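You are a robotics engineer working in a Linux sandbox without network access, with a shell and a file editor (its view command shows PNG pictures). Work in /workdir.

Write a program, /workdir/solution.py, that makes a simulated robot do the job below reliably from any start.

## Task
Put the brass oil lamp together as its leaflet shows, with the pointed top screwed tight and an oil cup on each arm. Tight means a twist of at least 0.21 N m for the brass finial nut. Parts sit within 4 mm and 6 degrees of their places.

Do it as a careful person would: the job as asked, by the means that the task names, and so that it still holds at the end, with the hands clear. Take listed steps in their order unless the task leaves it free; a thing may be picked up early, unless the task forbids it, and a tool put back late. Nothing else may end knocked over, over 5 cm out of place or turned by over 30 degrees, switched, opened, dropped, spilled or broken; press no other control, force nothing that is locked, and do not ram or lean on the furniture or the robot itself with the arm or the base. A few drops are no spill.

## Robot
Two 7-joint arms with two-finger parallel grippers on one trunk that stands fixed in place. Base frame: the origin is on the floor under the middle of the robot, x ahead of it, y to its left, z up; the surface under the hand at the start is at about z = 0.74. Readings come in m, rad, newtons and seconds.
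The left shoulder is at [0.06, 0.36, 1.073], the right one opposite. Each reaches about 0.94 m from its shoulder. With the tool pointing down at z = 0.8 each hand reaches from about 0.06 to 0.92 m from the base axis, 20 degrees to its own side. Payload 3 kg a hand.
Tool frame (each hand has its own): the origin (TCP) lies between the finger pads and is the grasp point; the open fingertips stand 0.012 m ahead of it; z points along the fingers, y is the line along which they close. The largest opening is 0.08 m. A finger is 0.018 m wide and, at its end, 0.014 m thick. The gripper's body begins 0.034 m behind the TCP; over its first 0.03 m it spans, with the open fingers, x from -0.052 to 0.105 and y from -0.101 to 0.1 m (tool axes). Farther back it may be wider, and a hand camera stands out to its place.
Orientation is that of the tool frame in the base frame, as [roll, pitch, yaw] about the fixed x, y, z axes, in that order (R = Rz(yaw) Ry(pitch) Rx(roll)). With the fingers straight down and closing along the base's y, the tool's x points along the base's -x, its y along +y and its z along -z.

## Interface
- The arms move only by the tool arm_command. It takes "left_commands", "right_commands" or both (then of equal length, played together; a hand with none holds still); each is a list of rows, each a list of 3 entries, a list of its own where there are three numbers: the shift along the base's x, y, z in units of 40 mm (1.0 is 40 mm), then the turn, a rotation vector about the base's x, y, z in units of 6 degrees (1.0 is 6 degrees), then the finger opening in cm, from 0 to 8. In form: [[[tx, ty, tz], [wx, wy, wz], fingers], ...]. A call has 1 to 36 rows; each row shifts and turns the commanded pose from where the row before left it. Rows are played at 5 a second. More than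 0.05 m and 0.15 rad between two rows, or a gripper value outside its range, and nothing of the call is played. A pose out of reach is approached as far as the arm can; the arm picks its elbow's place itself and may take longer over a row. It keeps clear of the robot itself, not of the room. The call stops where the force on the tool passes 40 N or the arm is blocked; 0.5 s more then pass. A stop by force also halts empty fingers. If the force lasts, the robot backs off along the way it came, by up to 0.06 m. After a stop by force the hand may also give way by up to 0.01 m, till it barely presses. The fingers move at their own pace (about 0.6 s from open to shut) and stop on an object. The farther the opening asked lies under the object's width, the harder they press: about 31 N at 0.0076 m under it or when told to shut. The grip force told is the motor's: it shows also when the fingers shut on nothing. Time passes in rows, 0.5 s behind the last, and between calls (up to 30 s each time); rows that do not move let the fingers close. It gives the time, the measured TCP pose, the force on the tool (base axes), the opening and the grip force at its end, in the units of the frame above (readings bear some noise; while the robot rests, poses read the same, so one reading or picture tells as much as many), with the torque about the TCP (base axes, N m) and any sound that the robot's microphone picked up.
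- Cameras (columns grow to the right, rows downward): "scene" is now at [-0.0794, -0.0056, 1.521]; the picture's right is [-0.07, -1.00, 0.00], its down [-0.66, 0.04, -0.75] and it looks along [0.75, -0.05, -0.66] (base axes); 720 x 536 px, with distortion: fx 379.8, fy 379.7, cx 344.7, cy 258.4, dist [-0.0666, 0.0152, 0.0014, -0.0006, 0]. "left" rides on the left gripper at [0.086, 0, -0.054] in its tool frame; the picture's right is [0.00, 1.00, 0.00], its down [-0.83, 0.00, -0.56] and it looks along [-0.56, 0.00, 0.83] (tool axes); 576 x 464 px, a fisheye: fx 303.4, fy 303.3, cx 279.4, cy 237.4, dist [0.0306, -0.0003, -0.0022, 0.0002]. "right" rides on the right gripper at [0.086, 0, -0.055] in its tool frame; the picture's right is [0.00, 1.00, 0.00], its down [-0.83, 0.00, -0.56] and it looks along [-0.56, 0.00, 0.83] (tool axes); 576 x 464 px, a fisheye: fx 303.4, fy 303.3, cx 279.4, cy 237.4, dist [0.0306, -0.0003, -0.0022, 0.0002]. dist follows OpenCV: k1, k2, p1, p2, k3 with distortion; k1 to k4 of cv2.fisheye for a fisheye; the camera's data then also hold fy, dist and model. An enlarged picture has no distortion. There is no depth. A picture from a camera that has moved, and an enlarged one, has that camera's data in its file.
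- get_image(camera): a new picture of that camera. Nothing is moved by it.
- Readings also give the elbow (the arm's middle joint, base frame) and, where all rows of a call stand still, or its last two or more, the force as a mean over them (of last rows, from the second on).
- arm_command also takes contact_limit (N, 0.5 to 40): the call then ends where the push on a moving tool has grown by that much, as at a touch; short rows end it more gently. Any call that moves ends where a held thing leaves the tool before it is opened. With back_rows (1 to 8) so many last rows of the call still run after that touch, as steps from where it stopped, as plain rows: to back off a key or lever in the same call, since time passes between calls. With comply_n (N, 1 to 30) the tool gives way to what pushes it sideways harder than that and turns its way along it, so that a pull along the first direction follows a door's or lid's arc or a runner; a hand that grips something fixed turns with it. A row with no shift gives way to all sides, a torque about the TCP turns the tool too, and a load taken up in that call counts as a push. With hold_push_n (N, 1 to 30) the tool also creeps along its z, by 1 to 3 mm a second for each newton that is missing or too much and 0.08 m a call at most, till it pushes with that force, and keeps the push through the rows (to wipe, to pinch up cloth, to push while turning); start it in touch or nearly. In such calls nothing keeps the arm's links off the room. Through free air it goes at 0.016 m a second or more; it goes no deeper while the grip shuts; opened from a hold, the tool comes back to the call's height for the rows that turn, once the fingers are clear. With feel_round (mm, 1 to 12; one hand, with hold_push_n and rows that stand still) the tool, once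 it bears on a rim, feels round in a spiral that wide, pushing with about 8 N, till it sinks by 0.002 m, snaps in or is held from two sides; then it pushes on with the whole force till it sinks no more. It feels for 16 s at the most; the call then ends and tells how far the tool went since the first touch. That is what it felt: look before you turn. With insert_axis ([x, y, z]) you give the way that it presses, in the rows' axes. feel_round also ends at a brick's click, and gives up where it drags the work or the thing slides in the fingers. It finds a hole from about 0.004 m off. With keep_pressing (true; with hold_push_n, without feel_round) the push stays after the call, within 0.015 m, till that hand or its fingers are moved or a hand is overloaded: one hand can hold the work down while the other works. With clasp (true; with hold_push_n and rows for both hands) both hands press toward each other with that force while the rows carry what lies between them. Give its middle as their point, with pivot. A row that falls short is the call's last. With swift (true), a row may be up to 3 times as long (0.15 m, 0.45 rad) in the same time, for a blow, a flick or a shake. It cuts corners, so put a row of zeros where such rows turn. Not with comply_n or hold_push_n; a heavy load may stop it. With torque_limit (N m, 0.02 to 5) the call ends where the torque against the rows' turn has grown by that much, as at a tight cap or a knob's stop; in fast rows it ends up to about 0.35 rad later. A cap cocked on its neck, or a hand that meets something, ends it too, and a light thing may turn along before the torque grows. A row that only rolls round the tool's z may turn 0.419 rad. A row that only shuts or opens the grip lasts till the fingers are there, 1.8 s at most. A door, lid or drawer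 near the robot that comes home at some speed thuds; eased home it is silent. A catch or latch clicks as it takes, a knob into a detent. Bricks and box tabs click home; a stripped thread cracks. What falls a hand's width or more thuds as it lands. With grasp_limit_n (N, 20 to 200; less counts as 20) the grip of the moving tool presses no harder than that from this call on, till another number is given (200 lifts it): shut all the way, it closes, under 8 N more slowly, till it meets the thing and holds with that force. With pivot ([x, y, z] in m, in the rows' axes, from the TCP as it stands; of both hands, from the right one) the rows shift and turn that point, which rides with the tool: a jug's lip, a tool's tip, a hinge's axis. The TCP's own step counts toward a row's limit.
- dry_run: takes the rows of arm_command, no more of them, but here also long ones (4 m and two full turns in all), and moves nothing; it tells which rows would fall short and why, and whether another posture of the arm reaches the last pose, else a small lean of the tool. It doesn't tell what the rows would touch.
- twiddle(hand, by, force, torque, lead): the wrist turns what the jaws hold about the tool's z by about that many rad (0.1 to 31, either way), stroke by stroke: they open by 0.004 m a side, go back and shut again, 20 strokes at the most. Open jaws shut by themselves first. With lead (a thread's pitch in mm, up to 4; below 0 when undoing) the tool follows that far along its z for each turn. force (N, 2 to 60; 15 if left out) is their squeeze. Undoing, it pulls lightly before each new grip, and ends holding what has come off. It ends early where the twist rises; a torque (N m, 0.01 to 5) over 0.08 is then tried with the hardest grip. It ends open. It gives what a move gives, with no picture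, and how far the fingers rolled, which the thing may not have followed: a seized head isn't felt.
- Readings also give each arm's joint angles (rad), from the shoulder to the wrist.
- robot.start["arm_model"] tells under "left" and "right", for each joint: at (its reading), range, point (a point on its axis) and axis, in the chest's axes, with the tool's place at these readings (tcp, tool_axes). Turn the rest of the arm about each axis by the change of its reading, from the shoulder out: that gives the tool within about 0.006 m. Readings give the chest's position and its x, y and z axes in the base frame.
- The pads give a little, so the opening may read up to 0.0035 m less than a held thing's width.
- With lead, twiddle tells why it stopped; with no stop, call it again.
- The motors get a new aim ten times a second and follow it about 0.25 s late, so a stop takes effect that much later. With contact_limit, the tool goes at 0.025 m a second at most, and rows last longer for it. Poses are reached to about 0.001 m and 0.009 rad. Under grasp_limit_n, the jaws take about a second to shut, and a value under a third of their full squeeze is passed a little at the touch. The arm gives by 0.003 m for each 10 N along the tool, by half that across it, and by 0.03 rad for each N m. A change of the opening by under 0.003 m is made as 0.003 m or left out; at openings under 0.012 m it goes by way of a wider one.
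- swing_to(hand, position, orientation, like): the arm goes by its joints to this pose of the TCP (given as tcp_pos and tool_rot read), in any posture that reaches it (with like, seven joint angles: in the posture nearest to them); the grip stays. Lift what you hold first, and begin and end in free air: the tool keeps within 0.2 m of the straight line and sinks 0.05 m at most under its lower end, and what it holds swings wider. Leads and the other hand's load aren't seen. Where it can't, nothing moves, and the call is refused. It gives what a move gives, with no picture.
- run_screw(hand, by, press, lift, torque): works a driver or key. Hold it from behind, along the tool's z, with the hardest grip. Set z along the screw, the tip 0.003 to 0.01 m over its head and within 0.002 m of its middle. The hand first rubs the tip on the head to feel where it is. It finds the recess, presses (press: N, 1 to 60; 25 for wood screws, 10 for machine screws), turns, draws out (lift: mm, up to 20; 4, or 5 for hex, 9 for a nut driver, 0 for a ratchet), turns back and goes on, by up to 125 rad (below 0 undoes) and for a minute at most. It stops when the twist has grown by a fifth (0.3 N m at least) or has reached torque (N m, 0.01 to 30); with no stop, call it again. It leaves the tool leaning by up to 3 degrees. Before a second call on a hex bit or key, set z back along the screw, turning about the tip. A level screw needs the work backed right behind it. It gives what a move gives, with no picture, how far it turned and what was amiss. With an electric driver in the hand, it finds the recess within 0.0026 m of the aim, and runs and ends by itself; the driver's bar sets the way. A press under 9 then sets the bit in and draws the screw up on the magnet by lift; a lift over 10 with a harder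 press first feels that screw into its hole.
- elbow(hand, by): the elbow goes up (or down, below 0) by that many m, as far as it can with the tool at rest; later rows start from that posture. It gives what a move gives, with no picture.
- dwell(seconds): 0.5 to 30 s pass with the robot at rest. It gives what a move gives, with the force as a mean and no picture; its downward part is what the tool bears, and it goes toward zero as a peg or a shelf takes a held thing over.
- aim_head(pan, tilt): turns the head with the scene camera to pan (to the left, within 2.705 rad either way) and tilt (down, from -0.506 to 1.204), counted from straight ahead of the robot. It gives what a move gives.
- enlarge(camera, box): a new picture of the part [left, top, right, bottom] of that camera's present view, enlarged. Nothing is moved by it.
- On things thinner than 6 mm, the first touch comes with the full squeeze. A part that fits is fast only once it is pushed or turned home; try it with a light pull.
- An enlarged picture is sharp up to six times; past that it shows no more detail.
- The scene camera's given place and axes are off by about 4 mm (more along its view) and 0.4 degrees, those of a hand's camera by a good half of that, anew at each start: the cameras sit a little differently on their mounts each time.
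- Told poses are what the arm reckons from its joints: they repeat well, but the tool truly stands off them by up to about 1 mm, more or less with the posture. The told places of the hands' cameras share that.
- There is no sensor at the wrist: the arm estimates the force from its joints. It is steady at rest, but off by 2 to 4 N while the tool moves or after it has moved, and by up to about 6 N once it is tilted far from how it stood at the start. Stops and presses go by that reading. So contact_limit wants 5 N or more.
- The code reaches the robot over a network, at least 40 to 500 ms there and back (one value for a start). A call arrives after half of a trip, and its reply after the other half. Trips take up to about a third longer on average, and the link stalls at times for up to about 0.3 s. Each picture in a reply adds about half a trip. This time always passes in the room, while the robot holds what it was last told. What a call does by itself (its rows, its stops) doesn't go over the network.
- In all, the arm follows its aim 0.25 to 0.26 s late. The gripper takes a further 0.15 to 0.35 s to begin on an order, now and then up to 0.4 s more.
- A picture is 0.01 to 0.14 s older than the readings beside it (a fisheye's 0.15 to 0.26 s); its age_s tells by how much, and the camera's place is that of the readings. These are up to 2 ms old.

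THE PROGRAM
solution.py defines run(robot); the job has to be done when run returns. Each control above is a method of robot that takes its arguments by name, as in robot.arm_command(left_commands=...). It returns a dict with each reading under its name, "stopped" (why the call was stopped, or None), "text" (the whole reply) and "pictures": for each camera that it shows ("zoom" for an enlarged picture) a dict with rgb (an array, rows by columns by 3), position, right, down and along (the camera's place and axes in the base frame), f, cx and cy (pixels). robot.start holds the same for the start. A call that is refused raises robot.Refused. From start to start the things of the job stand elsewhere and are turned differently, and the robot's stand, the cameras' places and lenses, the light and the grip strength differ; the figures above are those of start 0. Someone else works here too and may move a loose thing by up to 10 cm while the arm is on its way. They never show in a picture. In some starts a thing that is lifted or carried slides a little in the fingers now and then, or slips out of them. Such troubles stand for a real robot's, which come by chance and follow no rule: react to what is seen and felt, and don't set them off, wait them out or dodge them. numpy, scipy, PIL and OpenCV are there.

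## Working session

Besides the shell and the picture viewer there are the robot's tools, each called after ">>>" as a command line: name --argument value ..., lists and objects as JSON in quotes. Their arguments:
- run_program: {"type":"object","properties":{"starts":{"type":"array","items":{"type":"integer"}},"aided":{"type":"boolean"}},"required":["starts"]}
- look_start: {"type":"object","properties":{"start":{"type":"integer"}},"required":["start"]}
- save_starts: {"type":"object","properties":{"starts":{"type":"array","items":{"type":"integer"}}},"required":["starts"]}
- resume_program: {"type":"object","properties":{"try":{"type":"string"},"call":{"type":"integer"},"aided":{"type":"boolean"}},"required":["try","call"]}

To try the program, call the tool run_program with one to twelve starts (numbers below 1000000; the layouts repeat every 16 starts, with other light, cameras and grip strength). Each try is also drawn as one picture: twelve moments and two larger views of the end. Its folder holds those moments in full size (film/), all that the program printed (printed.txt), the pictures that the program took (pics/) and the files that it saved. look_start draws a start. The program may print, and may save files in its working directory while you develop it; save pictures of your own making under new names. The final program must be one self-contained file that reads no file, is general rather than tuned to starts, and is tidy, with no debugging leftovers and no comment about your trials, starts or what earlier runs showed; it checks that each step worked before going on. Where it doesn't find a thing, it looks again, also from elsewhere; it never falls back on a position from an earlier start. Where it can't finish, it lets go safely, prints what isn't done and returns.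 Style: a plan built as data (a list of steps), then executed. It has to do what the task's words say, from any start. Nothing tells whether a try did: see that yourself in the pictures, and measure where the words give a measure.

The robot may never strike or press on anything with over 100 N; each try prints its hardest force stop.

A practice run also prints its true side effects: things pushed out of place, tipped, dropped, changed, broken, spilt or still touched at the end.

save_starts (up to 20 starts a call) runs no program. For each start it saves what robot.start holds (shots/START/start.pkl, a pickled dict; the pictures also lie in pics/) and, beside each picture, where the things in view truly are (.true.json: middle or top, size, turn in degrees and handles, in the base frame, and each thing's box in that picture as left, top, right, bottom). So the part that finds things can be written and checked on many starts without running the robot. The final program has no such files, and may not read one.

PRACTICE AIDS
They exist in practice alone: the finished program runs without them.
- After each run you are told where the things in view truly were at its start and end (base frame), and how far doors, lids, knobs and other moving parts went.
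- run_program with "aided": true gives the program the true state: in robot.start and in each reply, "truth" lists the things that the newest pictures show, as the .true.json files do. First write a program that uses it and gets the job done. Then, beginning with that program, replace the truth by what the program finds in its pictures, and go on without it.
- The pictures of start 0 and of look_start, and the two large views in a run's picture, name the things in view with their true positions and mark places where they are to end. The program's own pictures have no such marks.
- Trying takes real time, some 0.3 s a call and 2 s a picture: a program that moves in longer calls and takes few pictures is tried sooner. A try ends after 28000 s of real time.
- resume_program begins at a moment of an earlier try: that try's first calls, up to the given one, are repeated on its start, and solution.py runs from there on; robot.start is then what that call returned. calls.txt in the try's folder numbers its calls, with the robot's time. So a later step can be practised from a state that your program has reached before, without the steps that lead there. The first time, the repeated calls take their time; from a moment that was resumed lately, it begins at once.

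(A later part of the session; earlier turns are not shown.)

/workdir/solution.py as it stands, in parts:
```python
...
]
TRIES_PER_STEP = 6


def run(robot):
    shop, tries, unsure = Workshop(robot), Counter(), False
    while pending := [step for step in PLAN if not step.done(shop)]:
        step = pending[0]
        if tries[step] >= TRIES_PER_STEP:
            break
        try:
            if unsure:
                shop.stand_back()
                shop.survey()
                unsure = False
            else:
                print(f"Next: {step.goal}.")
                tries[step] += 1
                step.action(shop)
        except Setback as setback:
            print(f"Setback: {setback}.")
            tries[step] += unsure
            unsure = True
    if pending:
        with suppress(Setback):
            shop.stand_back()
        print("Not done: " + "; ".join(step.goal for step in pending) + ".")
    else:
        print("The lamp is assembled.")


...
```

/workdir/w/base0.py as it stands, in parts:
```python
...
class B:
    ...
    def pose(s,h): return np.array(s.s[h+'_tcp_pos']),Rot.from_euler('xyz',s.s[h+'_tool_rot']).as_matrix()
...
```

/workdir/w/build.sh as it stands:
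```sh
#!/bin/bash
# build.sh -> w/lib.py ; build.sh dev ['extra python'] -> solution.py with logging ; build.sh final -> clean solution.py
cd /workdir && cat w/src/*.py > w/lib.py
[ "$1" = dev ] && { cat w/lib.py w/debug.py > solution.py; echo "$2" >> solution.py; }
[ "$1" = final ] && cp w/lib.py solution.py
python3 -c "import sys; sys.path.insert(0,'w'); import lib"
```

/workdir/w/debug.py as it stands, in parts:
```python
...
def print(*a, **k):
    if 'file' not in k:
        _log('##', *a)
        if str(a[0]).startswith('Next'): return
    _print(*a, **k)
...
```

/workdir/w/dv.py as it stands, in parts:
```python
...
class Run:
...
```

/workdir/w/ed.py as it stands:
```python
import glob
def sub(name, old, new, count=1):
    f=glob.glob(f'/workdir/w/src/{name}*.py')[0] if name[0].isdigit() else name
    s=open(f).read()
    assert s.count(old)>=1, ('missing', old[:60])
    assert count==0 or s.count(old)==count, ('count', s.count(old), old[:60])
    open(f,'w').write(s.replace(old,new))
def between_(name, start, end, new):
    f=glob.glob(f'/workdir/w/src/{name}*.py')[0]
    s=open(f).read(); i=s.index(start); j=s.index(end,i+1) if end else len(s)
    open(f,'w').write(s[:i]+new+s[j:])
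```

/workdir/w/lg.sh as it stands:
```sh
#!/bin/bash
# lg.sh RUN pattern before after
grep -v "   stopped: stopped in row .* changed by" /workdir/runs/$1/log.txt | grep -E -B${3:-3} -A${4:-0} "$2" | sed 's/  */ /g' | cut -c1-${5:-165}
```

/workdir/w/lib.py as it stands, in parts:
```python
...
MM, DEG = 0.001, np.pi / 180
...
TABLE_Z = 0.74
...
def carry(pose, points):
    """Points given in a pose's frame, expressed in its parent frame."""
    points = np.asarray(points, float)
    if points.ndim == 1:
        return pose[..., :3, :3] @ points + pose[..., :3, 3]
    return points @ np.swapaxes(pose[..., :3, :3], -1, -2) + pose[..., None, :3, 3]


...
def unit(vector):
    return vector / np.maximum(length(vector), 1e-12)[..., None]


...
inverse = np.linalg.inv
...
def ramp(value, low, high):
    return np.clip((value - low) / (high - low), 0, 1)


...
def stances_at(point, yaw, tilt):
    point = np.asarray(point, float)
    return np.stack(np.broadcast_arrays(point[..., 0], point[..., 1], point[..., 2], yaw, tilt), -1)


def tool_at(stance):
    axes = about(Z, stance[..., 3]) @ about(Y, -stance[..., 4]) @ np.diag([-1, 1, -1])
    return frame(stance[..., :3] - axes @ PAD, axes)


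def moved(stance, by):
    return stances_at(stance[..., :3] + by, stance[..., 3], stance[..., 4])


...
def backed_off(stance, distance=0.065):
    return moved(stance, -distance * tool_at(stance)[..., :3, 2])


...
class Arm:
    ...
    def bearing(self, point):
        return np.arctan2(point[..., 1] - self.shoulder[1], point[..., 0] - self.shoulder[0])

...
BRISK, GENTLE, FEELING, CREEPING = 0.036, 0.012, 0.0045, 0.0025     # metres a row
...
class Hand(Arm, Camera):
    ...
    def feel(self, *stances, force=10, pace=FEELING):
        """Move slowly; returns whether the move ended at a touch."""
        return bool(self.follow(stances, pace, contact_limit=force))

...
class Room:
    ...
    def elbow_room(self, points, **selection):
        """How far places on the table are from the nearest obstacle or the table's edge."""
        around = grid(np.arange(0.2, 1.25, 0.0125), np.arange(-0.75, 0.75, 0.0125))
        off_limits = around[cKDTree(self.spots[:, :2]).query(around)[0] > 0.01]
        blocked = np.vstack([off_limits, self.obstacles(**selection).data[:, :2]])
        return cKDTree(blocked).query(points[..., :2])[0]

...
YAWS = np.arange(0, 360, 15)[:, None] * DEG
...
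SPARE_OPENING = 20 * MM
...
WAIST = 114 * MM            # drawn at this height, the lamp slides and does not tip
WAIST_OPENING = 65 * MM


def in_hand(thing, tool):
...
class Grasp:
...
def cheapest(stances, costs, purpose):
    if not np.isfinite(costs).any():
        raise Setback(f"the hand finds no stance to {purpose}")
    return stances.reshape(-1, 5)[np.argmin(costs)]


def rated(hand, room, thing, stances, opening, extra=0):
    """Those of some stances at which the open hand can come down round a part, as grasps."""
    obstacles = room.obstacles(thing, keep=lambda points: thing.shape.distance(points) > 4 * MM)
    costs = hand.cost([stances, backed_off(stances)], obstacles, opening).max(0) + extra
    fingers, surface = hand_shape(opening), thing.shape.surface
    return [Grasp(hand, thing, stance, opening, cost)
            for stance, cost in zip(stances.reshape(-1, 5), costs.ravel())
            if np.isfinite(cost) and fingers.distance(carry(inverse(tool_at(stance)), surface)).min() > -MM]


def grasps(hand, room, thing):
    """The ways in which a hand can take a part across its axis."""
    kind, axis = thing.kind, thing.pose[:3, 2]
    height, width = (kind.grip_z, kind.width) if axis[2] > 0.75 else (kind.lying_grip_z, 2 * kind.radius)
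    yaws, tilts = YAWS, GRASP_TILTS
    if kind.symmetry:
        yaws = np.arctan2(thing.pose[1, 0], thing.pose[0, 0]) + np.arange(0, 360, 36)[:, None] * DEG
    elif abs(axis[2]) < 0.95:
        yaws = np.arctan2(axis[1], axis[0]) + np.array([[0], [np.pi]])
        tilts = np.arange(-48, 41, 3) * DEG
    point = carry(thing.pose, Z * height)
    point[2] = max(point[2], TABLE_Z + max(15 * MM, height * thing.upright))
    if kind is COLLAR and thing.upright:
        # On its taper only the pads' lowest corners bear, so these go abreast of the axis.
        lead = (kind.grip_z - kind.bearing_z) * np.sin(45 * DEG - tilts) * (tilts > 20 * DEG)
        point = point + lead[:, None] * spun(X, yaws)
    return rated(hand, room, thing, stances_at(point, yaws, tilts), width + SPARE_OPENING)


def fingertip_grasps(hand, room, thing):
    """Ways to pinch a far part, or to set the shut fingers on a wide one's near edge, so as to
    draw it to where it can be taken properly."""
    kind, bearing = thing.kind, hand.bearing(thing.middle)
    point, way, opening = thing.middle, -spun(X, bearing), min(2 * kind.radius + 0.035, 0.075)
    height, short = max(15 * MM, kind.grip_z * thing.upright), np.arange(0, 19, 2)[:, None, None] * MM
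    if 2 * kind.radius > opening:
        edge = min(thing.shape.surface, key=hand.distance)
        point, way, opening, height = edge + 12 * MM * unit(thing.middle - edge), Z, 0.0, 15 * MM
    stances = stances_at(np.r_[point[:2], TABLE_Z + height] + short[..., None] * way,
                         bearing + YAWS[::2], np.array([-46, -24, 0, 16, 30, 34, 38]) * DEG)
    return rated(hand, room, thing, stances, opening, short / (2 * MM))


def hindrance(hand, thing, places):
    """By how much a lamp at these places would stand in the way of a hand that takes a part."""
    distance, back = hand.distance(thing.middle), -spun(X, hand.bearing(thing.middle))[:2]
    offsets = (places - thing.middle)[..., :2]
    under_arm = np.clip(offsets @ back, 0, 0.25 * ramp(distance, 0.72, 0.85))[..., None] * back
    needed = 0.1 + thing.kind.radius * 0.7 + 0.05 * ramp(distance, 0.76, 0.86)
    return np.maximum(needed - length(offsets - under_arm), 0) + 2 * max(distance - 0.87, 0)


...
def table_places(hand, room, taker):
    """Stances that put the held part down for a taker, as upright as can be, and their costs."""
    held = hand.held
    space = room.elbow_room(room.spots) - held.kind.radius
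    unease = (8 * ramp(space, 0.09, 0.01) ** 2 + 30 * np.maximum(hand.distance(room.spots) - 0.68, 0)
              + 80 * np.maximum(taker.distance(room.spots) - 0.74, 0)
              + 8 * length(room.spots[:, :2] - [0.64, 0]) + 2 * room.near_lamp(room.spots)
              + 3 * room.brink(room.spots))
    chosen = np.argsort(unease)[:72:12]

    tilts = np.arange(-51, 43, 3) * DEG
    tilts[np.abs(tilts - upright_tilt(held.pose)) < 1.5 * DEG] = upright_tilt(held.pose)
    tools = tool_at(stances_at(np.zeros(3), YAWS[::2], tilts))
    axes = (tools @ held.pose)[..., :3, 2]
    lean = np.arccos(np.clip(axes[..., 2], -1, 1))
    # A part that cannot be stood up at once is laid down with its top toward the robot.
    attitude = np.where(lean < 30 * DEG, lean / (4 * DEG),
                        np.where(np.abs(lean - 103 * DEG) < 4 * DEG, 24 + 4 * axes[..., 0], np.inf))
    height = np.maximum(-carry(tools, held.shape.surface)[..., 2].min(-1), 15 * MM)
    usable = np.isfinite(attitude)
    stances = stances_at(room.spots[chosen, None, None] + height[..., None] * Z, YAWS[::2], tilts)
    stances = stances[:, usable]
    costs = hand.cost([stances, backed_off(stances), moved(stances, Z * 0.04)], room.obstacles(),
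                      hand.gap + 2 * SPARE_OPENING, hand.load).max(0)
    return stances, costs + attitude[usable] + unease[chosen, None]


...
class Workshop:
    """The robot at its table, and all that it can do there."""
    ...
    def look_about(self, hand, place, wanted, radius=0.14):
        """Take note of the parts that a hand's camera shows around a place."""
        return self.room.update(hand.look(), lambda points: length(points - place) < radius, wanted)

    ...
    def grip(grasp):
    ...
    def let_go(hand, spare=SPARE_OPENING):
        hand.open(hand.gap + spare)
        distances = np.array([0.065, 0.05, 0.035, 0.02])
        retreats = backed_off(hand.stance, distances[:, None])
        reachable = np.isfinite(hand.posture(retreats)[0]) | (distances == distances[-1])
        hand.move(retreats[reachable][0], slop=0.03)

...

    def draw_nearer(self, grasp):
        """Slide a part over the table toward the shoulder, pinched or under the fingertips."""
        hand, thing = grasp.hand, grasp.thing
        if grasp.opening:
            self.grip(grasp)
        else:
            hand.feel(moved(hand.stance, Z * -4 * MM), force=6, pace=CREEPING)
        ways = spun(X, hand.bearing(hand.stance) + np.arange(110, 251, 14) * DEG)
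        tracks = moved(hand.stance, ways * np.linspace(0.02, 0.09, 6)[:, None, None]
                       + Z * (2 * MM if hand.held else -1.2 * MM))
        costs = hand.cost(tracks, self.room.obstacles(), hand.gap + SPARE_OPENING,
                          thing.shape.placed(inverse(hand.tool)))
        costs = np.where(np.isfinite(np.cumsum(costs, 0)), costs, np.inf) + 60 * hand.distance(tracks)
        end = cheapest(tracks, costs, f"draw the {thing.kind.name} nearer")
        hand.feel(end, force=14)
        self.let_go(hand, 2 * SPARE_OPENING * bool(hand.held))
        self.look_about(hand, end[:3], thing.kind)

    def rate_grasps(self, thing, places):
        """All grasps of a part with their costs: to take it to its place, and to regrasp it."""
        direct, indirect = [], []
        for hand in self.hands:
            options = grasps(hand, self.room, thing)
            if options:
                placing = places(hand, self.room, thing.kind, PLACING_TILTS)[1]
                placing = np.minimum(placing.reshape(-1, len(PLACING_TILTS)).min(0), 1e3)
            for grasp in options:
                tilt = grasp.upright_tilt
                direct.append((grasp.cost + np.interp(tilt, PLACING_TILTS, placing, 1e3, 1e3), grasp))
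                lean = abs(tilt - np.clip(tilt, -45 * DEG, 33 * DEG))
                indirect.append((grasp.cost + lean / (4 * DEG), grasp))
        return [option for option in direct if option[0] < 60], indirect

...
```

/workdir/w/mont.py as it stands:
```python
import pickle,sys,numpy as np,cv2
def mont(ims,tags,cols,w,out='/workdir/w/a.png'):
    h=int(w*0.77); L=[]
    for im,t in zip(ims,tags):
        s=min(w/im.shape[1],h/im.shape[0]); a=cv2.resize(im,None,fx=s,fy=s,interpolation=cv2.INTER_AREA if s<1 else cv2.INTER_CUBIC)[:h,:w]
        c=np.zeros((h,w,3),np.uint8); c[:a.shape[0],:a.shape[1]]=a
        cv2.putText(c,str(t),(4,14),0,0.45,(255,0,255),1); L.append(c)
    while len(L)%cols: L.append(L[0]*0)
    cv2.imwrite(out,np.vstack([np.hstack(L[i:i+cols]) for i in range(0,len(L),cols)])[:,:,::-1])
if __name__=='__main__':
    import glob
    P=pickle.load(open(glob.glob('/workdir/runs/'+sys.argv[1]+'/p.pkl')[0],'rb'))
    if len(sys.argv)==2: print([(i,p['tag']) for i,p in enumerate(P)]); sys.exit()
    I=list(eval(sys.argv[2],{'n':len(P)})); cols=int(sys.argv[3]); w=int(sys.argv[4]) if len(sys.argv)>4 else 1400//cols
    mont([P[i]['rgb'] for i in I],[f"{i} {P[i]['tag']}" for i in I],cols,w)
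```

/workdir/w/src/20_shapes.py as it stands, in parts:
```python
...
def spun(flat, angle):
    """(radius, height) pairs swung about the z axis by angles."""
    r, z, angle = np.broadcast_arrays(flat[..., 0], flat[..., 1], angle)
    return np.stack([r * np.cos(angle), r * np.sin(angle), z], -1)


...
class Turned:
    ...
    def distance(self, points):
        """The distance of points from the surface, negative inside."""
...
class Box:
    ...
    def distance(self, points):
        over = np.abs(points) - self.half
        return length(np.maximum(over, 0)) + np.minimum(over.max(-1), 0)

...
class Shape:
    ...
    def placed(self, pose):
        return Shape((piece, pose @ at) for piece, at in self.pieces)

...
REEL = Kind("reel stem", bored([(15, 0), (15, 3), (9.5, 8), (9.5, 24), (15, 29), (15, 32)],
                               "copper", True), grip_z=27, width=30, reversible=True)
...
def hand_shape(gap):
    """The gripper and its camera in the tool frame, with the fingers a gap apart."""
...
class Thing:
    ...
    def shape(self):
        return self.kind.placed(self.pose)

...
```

```bash
cd /workdir/w && cat debug.py && cat src/10_geometry.py && ./lg.sh 027_start206 'out of reach' 6 0 | head -30
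```

```text
# ======== DEV ONLY
import pickle, time, traceback, functools
np.set_printoptions(suppress=True, precision=3, linewidth=200)
_G = dict(link=None, pics=[], log=open('log.txt', 'w'), shop=None, truth=[])
_NAMES = {'foot': FOOT, 'collar': COLLAR, 'dish': DISH, 'vase': VASE, 'bead': BEAD, 'bracket': BRACKET, 'reel': REEL, 'finial': FINIAL, 'oil cup': CUP}
def _log(*a):
    print('%6.1f c%d p%d' % (_G['link'].readings['time_s'] if _G['link'] else 0, _G.get('n', 0), len(_G['pics']) - 1), *a, file=_G['log'], flush=True)
def _st(s): return '(%.4f %.4f %.4f y%.0f t%.1f)' % (*s[:3], s[3] / DEG, s[4] / DEG)
def _err(kind, pose):
    T = [t for t in _G['truth'] if any(k in t['name'] and v is kind for k, v in _NAMES.items())]
    m = carry(pose, Z * .119 if kind is FOOT else Z * .015 if kind is CUP else kind.middle)
    if not T: return ''
    t = min(T, key=lambda t: length(t['centre'] - m)); return 'ERR %s tt %s' % (((m - t['centre']) / MM).round(1), t['tilt'])
def _wrap(cls, name, after):
    f = getattr(cls, name)
    def g(*a, **k):
        try: r = f(*a, **k)
        except Setback as e:
            if not getattr(e, 'seen', 0): e.seen = 1; _log('SETBACK in', name, e)
            raise
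        after(r, *a, **k); return r
    setattr(cls, name, g)
def _call(r, link, control, **k):
    _G['link'] = link; _G['n'] = _G.get('n', 0) + 1
    if control in ('get_image', 'enlarge'):
        p = dict(r['pictures']['zoom' if control == 'enlarge' else k['camera']]); p['cam'] = k['camera']; _G['truth'] = r.get('truth', [])
        p['tag'] = '/'.join([f.name for f in traceback.extract_stack() if f.name not in ('g', '_call', 'look', '__call__', '<lambda>')][-2:])
        p['state'] = {a: b for a, b in link.readings.items() if a not in ('pictures', 'arm_model')}
        s = _G['shop']; L = s.room.lamp
        p['lamp'] = L and (L.pose, [x.name for x in L.stack], set(L.cups), L.finial_rise, L.tight); p['loose'] = [(t.kind.name, t.pose, t.support) for t in s.room.loose]
        p['held'] = {h.name: h.held and (h.held.kind.name, h.held.pose) for h in s.hands}; p['room'] = (s.room.spots, s.room.fixed); p['offset'] = s.head.offset.copy(); p['call'] = _G['n']
        _G['pics'].append(p)
    if r['stopped'] and 'as much as was asked' not in r['stopped']: _log('   stopped:', r['stopped'][:150])
    if control in ('elbow', 'swing_to'): _log('  ', control.upper(), k['hand'], k.get('by', ''), np.round(link.readings[k['hand'] + '_joint angles'], 1))
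    for l in r['text'].split('\n'):
        if 'heard' in l or 'out of reach' in l or (control == 'twiddle' and not l.startswith(('left', 'right', 'chest', 'head', 'time'))): _log('   TXT', l[:250])
_wrap(Link, '__call__', _call)
def _mv(r, h, s, pace, **k):
    _log('  TOUCH' if r else '  move', h.name[0], _st(h.stance), 'off', ((h.stance - s[-1])[:3] / MM).round(1), 'F', h.reading('contact_force'), 'gap', h.gap, *(['q', h.reading('joint angles').round(1)] if pace == BRISK else []))
_wrap(Hand, 'follow', _mv)
_wrap(Hand, 'shut', lambda r, h: _log('  shut', h.gap, h.reading('grip_force'), h.reading('contact_force')))
_wrap(Hand, 'see_load', lambda r, h, v: _log('  load', h.held.kind.name, 'sup %.2f' % h.held.support, 'padin', (carry(inverse(h.held.pose), PAD) / MM).round(1), 'uptilt %.1f' % (upright_tilt(h.held.pose) / DEG), _err(h.held.kind, h.tool @ h.held.pose)))
_wrap(Lamp, 'sight', lambda r, L, v, **k: _log('  sight', r, L.place.round(4), 'yaw %.1f' % (np.arctan2(L.pose[1, 0], L.pose[0, 0]) / DEG), 'sup %.2f' % fit(v, combined(L.things).placed(inverse(L.pose)), L.pose, (1, 1, 0, 0, 0, 0))[1], _err(FOOT, L.pose)))
_wrap(Lamp, 'evidence', lambda r, L, v, t: _log('  evidence', t.kind.name, '%.2f' % r, _err(t.kind, t.pose)))
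_wrap(Room, 'update', lambda r, *a, **k: _log('  found', '; '.join('%s%s %s %.2f' % (t.kind.name, '' if t.upright else '(z%.1f az%.0f)' % (t.pose[2, 2], np.arctan2(t.pose[1, 2], t.pose[0, 2]) / DEG), t.middle[:2], t.support) for t in r)))
_wrap(Room, 'misfit', lambda r, *a: _log('  misfit', r))
for _n in ('twist_held', 'better_stands'): _wrap(Workshop, _n, lambda r, *a, _n=_n: _log(' ', _n, str(r).replace('\n', '')))
_wrap(Workshop, 'line_up_on_rod', lambda r, s, h, n: _log('  lined up', r, s.room.lamp.place.round(4), _err(FOOT, s.room.lamp.pose)))
def _before(cls, name, txt):
    f = getattr(cls, name)
    def g(*a, **k):
        _log(name.upper().replace('REACH_FOR', 'PICK'), txt(*a, **k)); return f(*a, **k)
    setattr(cls, name, g)
_before(Workshop, 'reach_for', lambda s, g, *a: '%s %s %s cost %.1f' % (g.thing.kind.name, g.hand.name, _st(g.stance), g.cost))
for _n in ('survey', 'set_down', 'draw_nearer', 'stand_back', 'slide_down', 'draw_lamp'): _before(Workshop, _n, lambda *a: '')
_rb = rod_offset
def rod_offset(*a):
    r = _rb(*a); _log('  bearing', r and '%.1f' % (r / MM)); return r
_init = Workshop.__init__
def _init2(s, robot):
    _G['shop'] = s
    if RESUME:
        real = robot.start; first = pickle.load(open('/workdir/runs/%s/start.pkl' % RESUME[0], 'rb'))
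        class R:
            start = first
            def __getattr__(_, n): return getattr(robot, n)
        _init(s, R()); s.link.readings.update(real)
        p = pickle.load(open('/workdir/runs/%s/p.pkl' % RESUME[0], 'rb'))[RESUME[1]]; K = {k.name: k for k in KINDS}
        L = s.room.lamp = Lamp(p['lamp'][0]); L.stack = [K[n] for n in p['lamp'][1]]; L.cups, L.finial_rise, L.tight = p['lamp'][2:]
        s.room.loose = [Thing(K[n], a, b) for n, a, b in p['loose']]; s.room.spots, s.room.fixed = p['room']; s.head.offset = p['offset']
    else:
        _init(s, robot); pickle.dump(dict(robot.start), open('start.pkl', 'wb'))
    _G['link'] = s.link; [setattr(h, 'opening', h.gap) for h in s.hands if RESUME]; _log('mount', [(h.mount / MM).round(1) for h in s.hands])
Workshop.__init__ = _init2
_print = print
def print(*a, **k):
    if 'file' not in k:
        _log('##', *a)
        if str(a[0]).startswith('Next'): return
    _print(*a, **k)
_run = run
def run(robot):
    t0 = time.time()
    try: _run(robot)
    except Exception: print(traceback.format_exc()[-900:])
    finally:
        pickle.dump(_G['pics'], open('p.pkl', 'wb')); _log('real', time.time() - t0, 'cpu', time.process_time())
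RESUME = None

# deliberate drops, to exercise the recovery
DROP_P = 0; DROP_KINDS = None
_rng = np.random.default_rng(); _dropped = Counter(); _due = {}
_lift = Workshop.lift
def _lift2(s, h):
    k = h.held.kind
    _due.clear()
    if _rng.random() < DROP_P and _dropped[k] < (3 if k is CUP else 1) and (DROP_KINDS is None or k in DROP_KINDS): _due[h.name] = int(_rng.integers(6, 24))
    return _lift(s, h)
Workshop.lift = _lift2
_play = Hand.play
def _play2(h, shifts, turns, **o):
    if h.held and h.name in _due and not o:
        n = _due[h.name]; _due[h.name] -= len(shifts)
        if n < min(len(shifts), 33):
            del _due[h.name]; k = h.held.kind; _dropped[k] += 1
            rows = [[(a / 0.04).tolist(), (b / (6 * DEG)).tolist(), 0 if i < n else 100 * h.gap + 0.7] for i, (a, b) in enumerate(zip(shifts, turns))][:n + 3]
            h.link('arm_command', **{h.name + '_commands': rows}); h.held = None; h.rest()
            _log('DROPPED', k.name, _st(h.stance)); _print('DROP', k.name)
            raise Setback('dropped')
    return _play(h, shifts, turns, **o)
Hand.play = _play2
"""Assemble the brass oil lamp as its leaflet shows.

The job is the list PLAN at the end of this file. Things are found by fitting their turned
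shapes to the pictures; grasps and paths are chosen with a model of the arms and the room.
"""
import itertools
from collections import Counter
from contextlib import suppress
from dataclasses import dataclass
from typing import Callable

import cv2
import numpy as np
from scipy.spatial import ConvexHull, cKDTree
from scipy.spatial.transform import Rotation

MM, DEG = 0.001, np.pi / 180
X, Y, Z = np.eye(3)
TABLE_Z = 0.74


class Setback(Exception):
    """An action did not work out; the step it belongs to may be tried again."""


# ------------------------------------------------------------------ poses (4 x 4, also stacked)

def rot(vector):
    """The rotation matrices of rotation vectors."""
    vector = np.array(vector, float)
    return Rotation.from_rotvec(vector.reshape(-1, 3)).as_matrix().reshape(vector.shape + (3,))


def rotvec(matrix):
    return Rotation.from_matrix(matrix.reshape(-1, 3, 3)).as_rotvec().reshape(matrix.shape[:-1])


def about(axis, angle):
    return rot(np.asarray(angle, float)[..., None] * axis)


def frame(place=(0, 0, 0), axes=np.eye(3)):
    place = np.asarray(place, float)
    pose = np.zeros(np.broadcast_shapes(place.shape[:-1], axes.shape[:-2]) + (4, 4))
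    pose[..., :3, :3], pose[..., :3, 3], pose[..., 3, 3] = axes, place, 1
    return pose


def carry(pose, points):
    """Points given in a pose's frame, expressed in its parent frame."""
    points = np.asarray(points, float)
    if points.ndim == 1:
        return pose[..., :3, :3] @ points + pose[..., :3, 3]
    return points @ np.swapaxes(pose[..., :3, :3], -1, -2) + pose[..., None, :3, 3]


def shifted(pose, by):
    return frame(pose[..., :3, 3] + by, pose[..., :3, :3])


def turned(pose, turn, centre):
    """A pose turned by a rotation matrix about a fixed point."""
    return frame(centre, turn) @ frame(-np.asarray(centre)) @ pose


def length(vector):
    return np.linalg.norm(vector, axis=-1)


def unit(vector):
    return vector / np.maximum(length(vector), 1e-12)[..., None]


def between(a, b):
    """The shortest rotation vector that takes direction a to direction b."""
    normal = np.cross(a, b)
    return unit(normal) * np.arctan2(length(normal), np.sum(a * b, -1))[..., None]


def wrap(angle):
    return (angle + np.pi) % (2 * np.pi) - np.pi


def grid(*values):
    return np.array(list(itertools.product(*values)), float)


inverse = np.linalg.inv


 363.4 c151 p39 move l (0.7086 0.1366 0.8852 y-60 t60.3) off [0.3 2.6 0.2] F [ 0.2 -0.9 2.5] gap 0.0651
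 363.4 c152 p40 sight True [0.738 0.083 0.74 ] yaw 0.0 sup 0.67 ERR [ 0.2 0.9 -0. ] tt 0
 363.4 c152 p40 ## Next: put the bracket on the rod.
 363.4 c152 p40 PICK bracket right (0.7393 -0.3067 0.7620 y31 t16.0) cost 0.1
 369.0 c153 p40 move l (0.3600 0.5596 1.0807 y30 t-0.1) off [-0. -0.4 0.7] F [-0.4 -0.7 0.9] gap 0.0651 q [-2.6 1. 2.2 2.5 -0.8 1.5 0.6]
 370.2 c154 p40 ELBOW left 0.11411608179440534 [-2.8 0.8 2.4 2.6 -0.6 1.3 0.4]
 370.2 c154 p40 TXT left hand out of reach, approached as far as the arm can: row 1
--
 459.5 c190 p48 SURVEY 
 460.6 c193 p50 sight True [0.734 0.081 0.74 ] yaw 11.8 sup 0.48 ERR [-4.3 -1.4 -0. ] tt 0
 460.6 c193 p50 evidence reel stem 0.25 ERR [ 74.7 396.6 196. ] tt 90
 460.6 c194 p51 found oil cup [ 0.604 -0.095] 0.70; oil cup [ 0.673 -0.086] 0.71; finial(z-0.3 az8) [0.769 0.24 ] 0.43
 460.6 c195 p52 found oil cup [ 0.561 -0.281] 0.74; oil cup [ 0.549 -0.43 ] 0.74; oil cup [ 0.673 -0.086] 0.70; oil cup [ 0.794 -0.433] 0.74; oil cup [ 0.604 -0.095]
 460.6 c195 p52 ## Next: put the reel stem on the rod.
 460.6 c195 p52 ## Setback: the reel stem is out of reach.
--
 460.6 c195 p52 SURVEY 
 477.3 c198 p54 sight True [0.734 0.081 0.74 ] yaw 11.9 sup 0.49 ERR [-4.3 -1.4 -0. ] tt 0
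 477.3 c198 p54 evidence reel stem 0.25 ERR [ 74.7 396.6 196. ] tt 90
 477.3 c199 p55 found oil cup [ 0.604 -0.095] 0.70; oil cup [ 0.673 -0.086] 0.72; finial(z-0.3 az19) [0.769 0.242] 0.44
 477.3 c200 p56 found oil cup [ 0.561 -0.281] 0.74; oil cup [ 0.549 -0.43 ] 0.73; oil cup [ 0.794 -0.433] 0.73; oil cup [ 0.604 -0.095] 0.70; oil cup [ 0.673 -0.086]
 477.3 c200 p56 ## Next: put the reel stem on the rod.
 477.3 c200 p56 ## Setback: the reel stem is out of reach.
```

```bash
cd /workdir/w && cat > e.py <<'EOF'
from ed import *
between_('70','def rated(','def grasps(','''def rated(hand, room, thing, stances, opening, extra=0, halo=4 * MM):
    """Those of some stances at which the open hand can come down round a part, as grasps.
    What seems to stand within a halo round the part is taken for the part or its shadow."""
    obstacles = room.obstacles(thing, keep=lambda points: thing.shape.distance(points) > halo)
    costs = hand.cost([stances, backed_off(stances)], obstacles, opening).max(0) + extra
    fingers, surface = hand_shape(opening), thing.shape.surface
    return [Grasp(hand, thing, stance, opening, cost)
            for stance, cost in zip(stances.reshape(-1, 5), costs.ravel())
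            if np.isfinite(cost) and fingers.distance(carry(inverse(tool_at(stance)), surface)).min() > -MM]


''')
between_('70','def fingertip_grasps(','def hindrance(','''def fingertip_grasps(hand, room, thing):
    """Ways to pinch a far or hemmed-in part by its free side, or to set the shut fingers on a wide
    one's near edge, so as to slide it to where it can be taken properly."""
    kind, point, axis = thing.kind, thing.middle, thing.pose[:3, 2]
    heading, opening, halo = hand.bearing(point), min(2 * kind.radius + 0.035, 0.075), 4 * MM
    way = -spun(X, heading)
    if hand.distance(point) < EASY_REACH + 0.04:
        ways = spun(X, YAWS[:, 0])
        way, halo = ways[np.argmax(room.elbow_room(point + 0.04 * ways, without=thing))], 10 * MM
    if abs(axis[2]) < 0.95:
        heading = np.arctan2(axis[1], axis[0])
    height, short = max(15 * MM, kind.grip_z * thing.upright), np.arange(0, 19, 2)[:, None, None] * MM
    if 2 * kind.radius > opening:
        edge = min(thing.shape.surface, key=hand.distance)
        point, way, opening, height = edge + 12 * MM * unit(point - edge), Z, 0.0, 15 * MM
    stances = stances_at(np.r_[point[:2], TABLE_Z + height] + short[..., None] * way,
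                         heading + YAWS[::2], np.array([-46, -24, 0, 16, 30, 34, 38]) * DEG)
    return rated(hand, room, thing, stances, opening, short / (2 * MM), halo)


''')
sub('70','WAIST_OPENING = 65 * MM\n','WAIST_OPENING = 65 * MM\nEASY_REACH = 0.74           # from the shoulder, measured level\n')
sub('70','taker.distance(room.spots) - 0.74','taker.distance(room.spots) - EASY_REACH')
between_('80','    def draw_nearer(','    def rate_grasps(','''    def draw_nearer(self, grasp):
        """Slide a part over the table, pinched or under the fingertips, to where it is handier."""
        hand, thing, room = grasp.hand, grasp.thing, self.room
        if grasp.opening:
            self.grip(grasp)
        else:
            hand.feel(moved(hand.stance, Z * -4 * MM), force=6, pace=CREEPING)
        shifts = spun(X, hand.bearing(hand.stance) + YAWS[:, 0]) * np.linspace(0.02, 0.09, 6)[:, None, None]
        tracks = moved(hand.stance, shifts + Z * (2 * MM if hand.held else -1.2 * MM))
        obstacles = room.obstacles(keep=lambda points: thing.shape.distance(points) > 4 * MM)
        costs = hand.cost(tracks, obstacles, hand.gap + SPARE_OPENING, thing.shape.placed(inverse(hand.tool)))
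        brink, space = room.brink(thing.middle + shifts), room.elbow_room(thing.middle + shifts)
        possible = np.isfinite(np.cumsum(costs, 0)) & (brink < max(0.7, room.brink(thing.middle)))
        costs += (60 * np.maximum(hand.distance(tracks), EASY_REACH) + 2 * brink
                  + 3 * ramp(space - thing.kind.radius, 0.07, 0) ** 2)
        end = cheapest(tracks, np.where(possible, costs, np.inf), f"slide the {thing.kind.name} free")
        hand.feel(end, force=14)
        self.let_go(hand, 2 * SPARE_OPENING * bool(hand.held))
        self.look_about(hand, end[:3], thing.kind)

''')
EOF
python3 e.py && ./build.sh && cat > t5.py <<'EOF'
from dv import *
import types,time
for run,pic,kind in (('027_start206',53,REEL),):
    R=Run(run); shop=Workshop(types.SimpleNamespace(start=R.start)); room=shop.room=R.room(pic)
    th=[t for t in room.loose if t.kind is kind][0]
    for h in shop.hands:
        t0=time.time(); g=fingertip_grasps(h,room,th)
        print(h.name,th.middle,th.pose[:3,2],len(g),[(x.stance[:3].round(3),(x.stance[3:]/DEG).round(),round(x.cost,1)) for x in sorted(g,key=lambda x:x.cost)[:3]],time.time()-t0)
EOF
python3 t5.py; grep -l DRAW_NEARER ../runs/*/log.txt; ./lg.sh 027_start203 DRAW_NEARER 8 3 | tail -14
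```

```text
left [ 0.65924886 -0.31517123  0.75497896] [-9.89979274e-01  1.41212733e-01  2.22044605e-16] 0 [] 0.4172234535217285
right [ 0.65924886 -0.31517123  0.75497896] [-9.89979274e-01  1.41212733e-01  2.22044605e-16] 23 [(array([ 0.671, -0.315,  0.755]), array([352.,   0.]), np.float64(10.2)), (array([ 0.671, -0.315,  0.755]), array([352.,  16.]), np.float64(10.3)), (array([ 0.673, -0.315,  0.755]), array([352.,   0.]), np.float64(10.5))] 1.217149019241333
../runs/015_start7/log.txt
../runs/017_start1/log.txt
../runs/017_start105/log.txt
../runs/017_start12/log.txt
../runs/024_start10/log.txt
../runs/024_start105/log.txt
../runs/025_start107/log.txt
../runs/026_start203/log.txt
../runs/026_start6/log.txt
../runs/027_start105/log.txt
../runs/027_start203/log.txt
1275.9 c443 p112 found 
1275.9 c444 p113 found oil cup(z0.7 az119) [ 0.596 -0.087] 0.52
1275.9 c444 p113 ## Next: put oil cup 5 on its arm.
1275.9 c444 p113 PICK oil cup right (0.5962 -0.0866 0.7550 y27 t0.0) cost 0.4
1292.9 c445 p113 move r (0.5964 -0.0862 0.8208 y27 t-0.0) off [0.2 0.4 0.8] F [ 0.9 -0.2 -1.2] gap 0.0749 q [ 0.2 0.6 0.3 2. -0.3 0.6 0.2]
1292.9 c446 p114 found oil cup(z0.7 az120) [ 0.594 -0.085] 0.45
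1309.9 c447 p114 move r (0.5952 -0.0858 0.8049 y27 t-0.0) off [ 0.8 -0.5 -0.1] F [0.2 0.4 0.7] gap 0.0749
1313.2 c448 p114 move r (0.5934 -0.0861 0.7547 y27 t-0.0) off [-1. -0.8 -0.3] F [ 1.1 -0.4 0.7] gap 0.0749
1313.2 c448 p114 DRAW_NEARER 
1315.2 c449 p114 shut 0.036 40.7 [ 0.6 -0.3 1. ]
1320.2 c450 p114 move r (0.5136 -0.1277 0.7561 y27 t-0.0) off [ 0.1 -0.5 -0.5] F [ 1.6 0.7 -0.3] gap 0.036
1321.7 c451 p114 TXT heard: thud, thud
```

```bash
cd /workdir/w && cat > e.py <<'EOF'
from ed import *
sub('90','TRIES_PER_STEP = 6\n','''TRIES_PER_STEP = 6
TROUBLES = (Setback, ValueError, IndexError, RuntimeError, cv2.error)   # the latter from odd pictures
''')
sub('90','except Setback as setback','except TROUBLES as setback')
sub('90','suppress(Setback)','suppress(*TROUBLES)')
EOF
python3 e.py && ./build.sh dev 'TROUBLES=(Setback,)' && tail -5 ../solution.py
```

```text
            _log('DROPPED', k.name, _st(h.stance)); _print('DROP', k.name)
            raise Setback('dropped')
    return _play(h, shifts, turns, **o)
Hand.play = _play2
TROUBLES=(Setback,)
```

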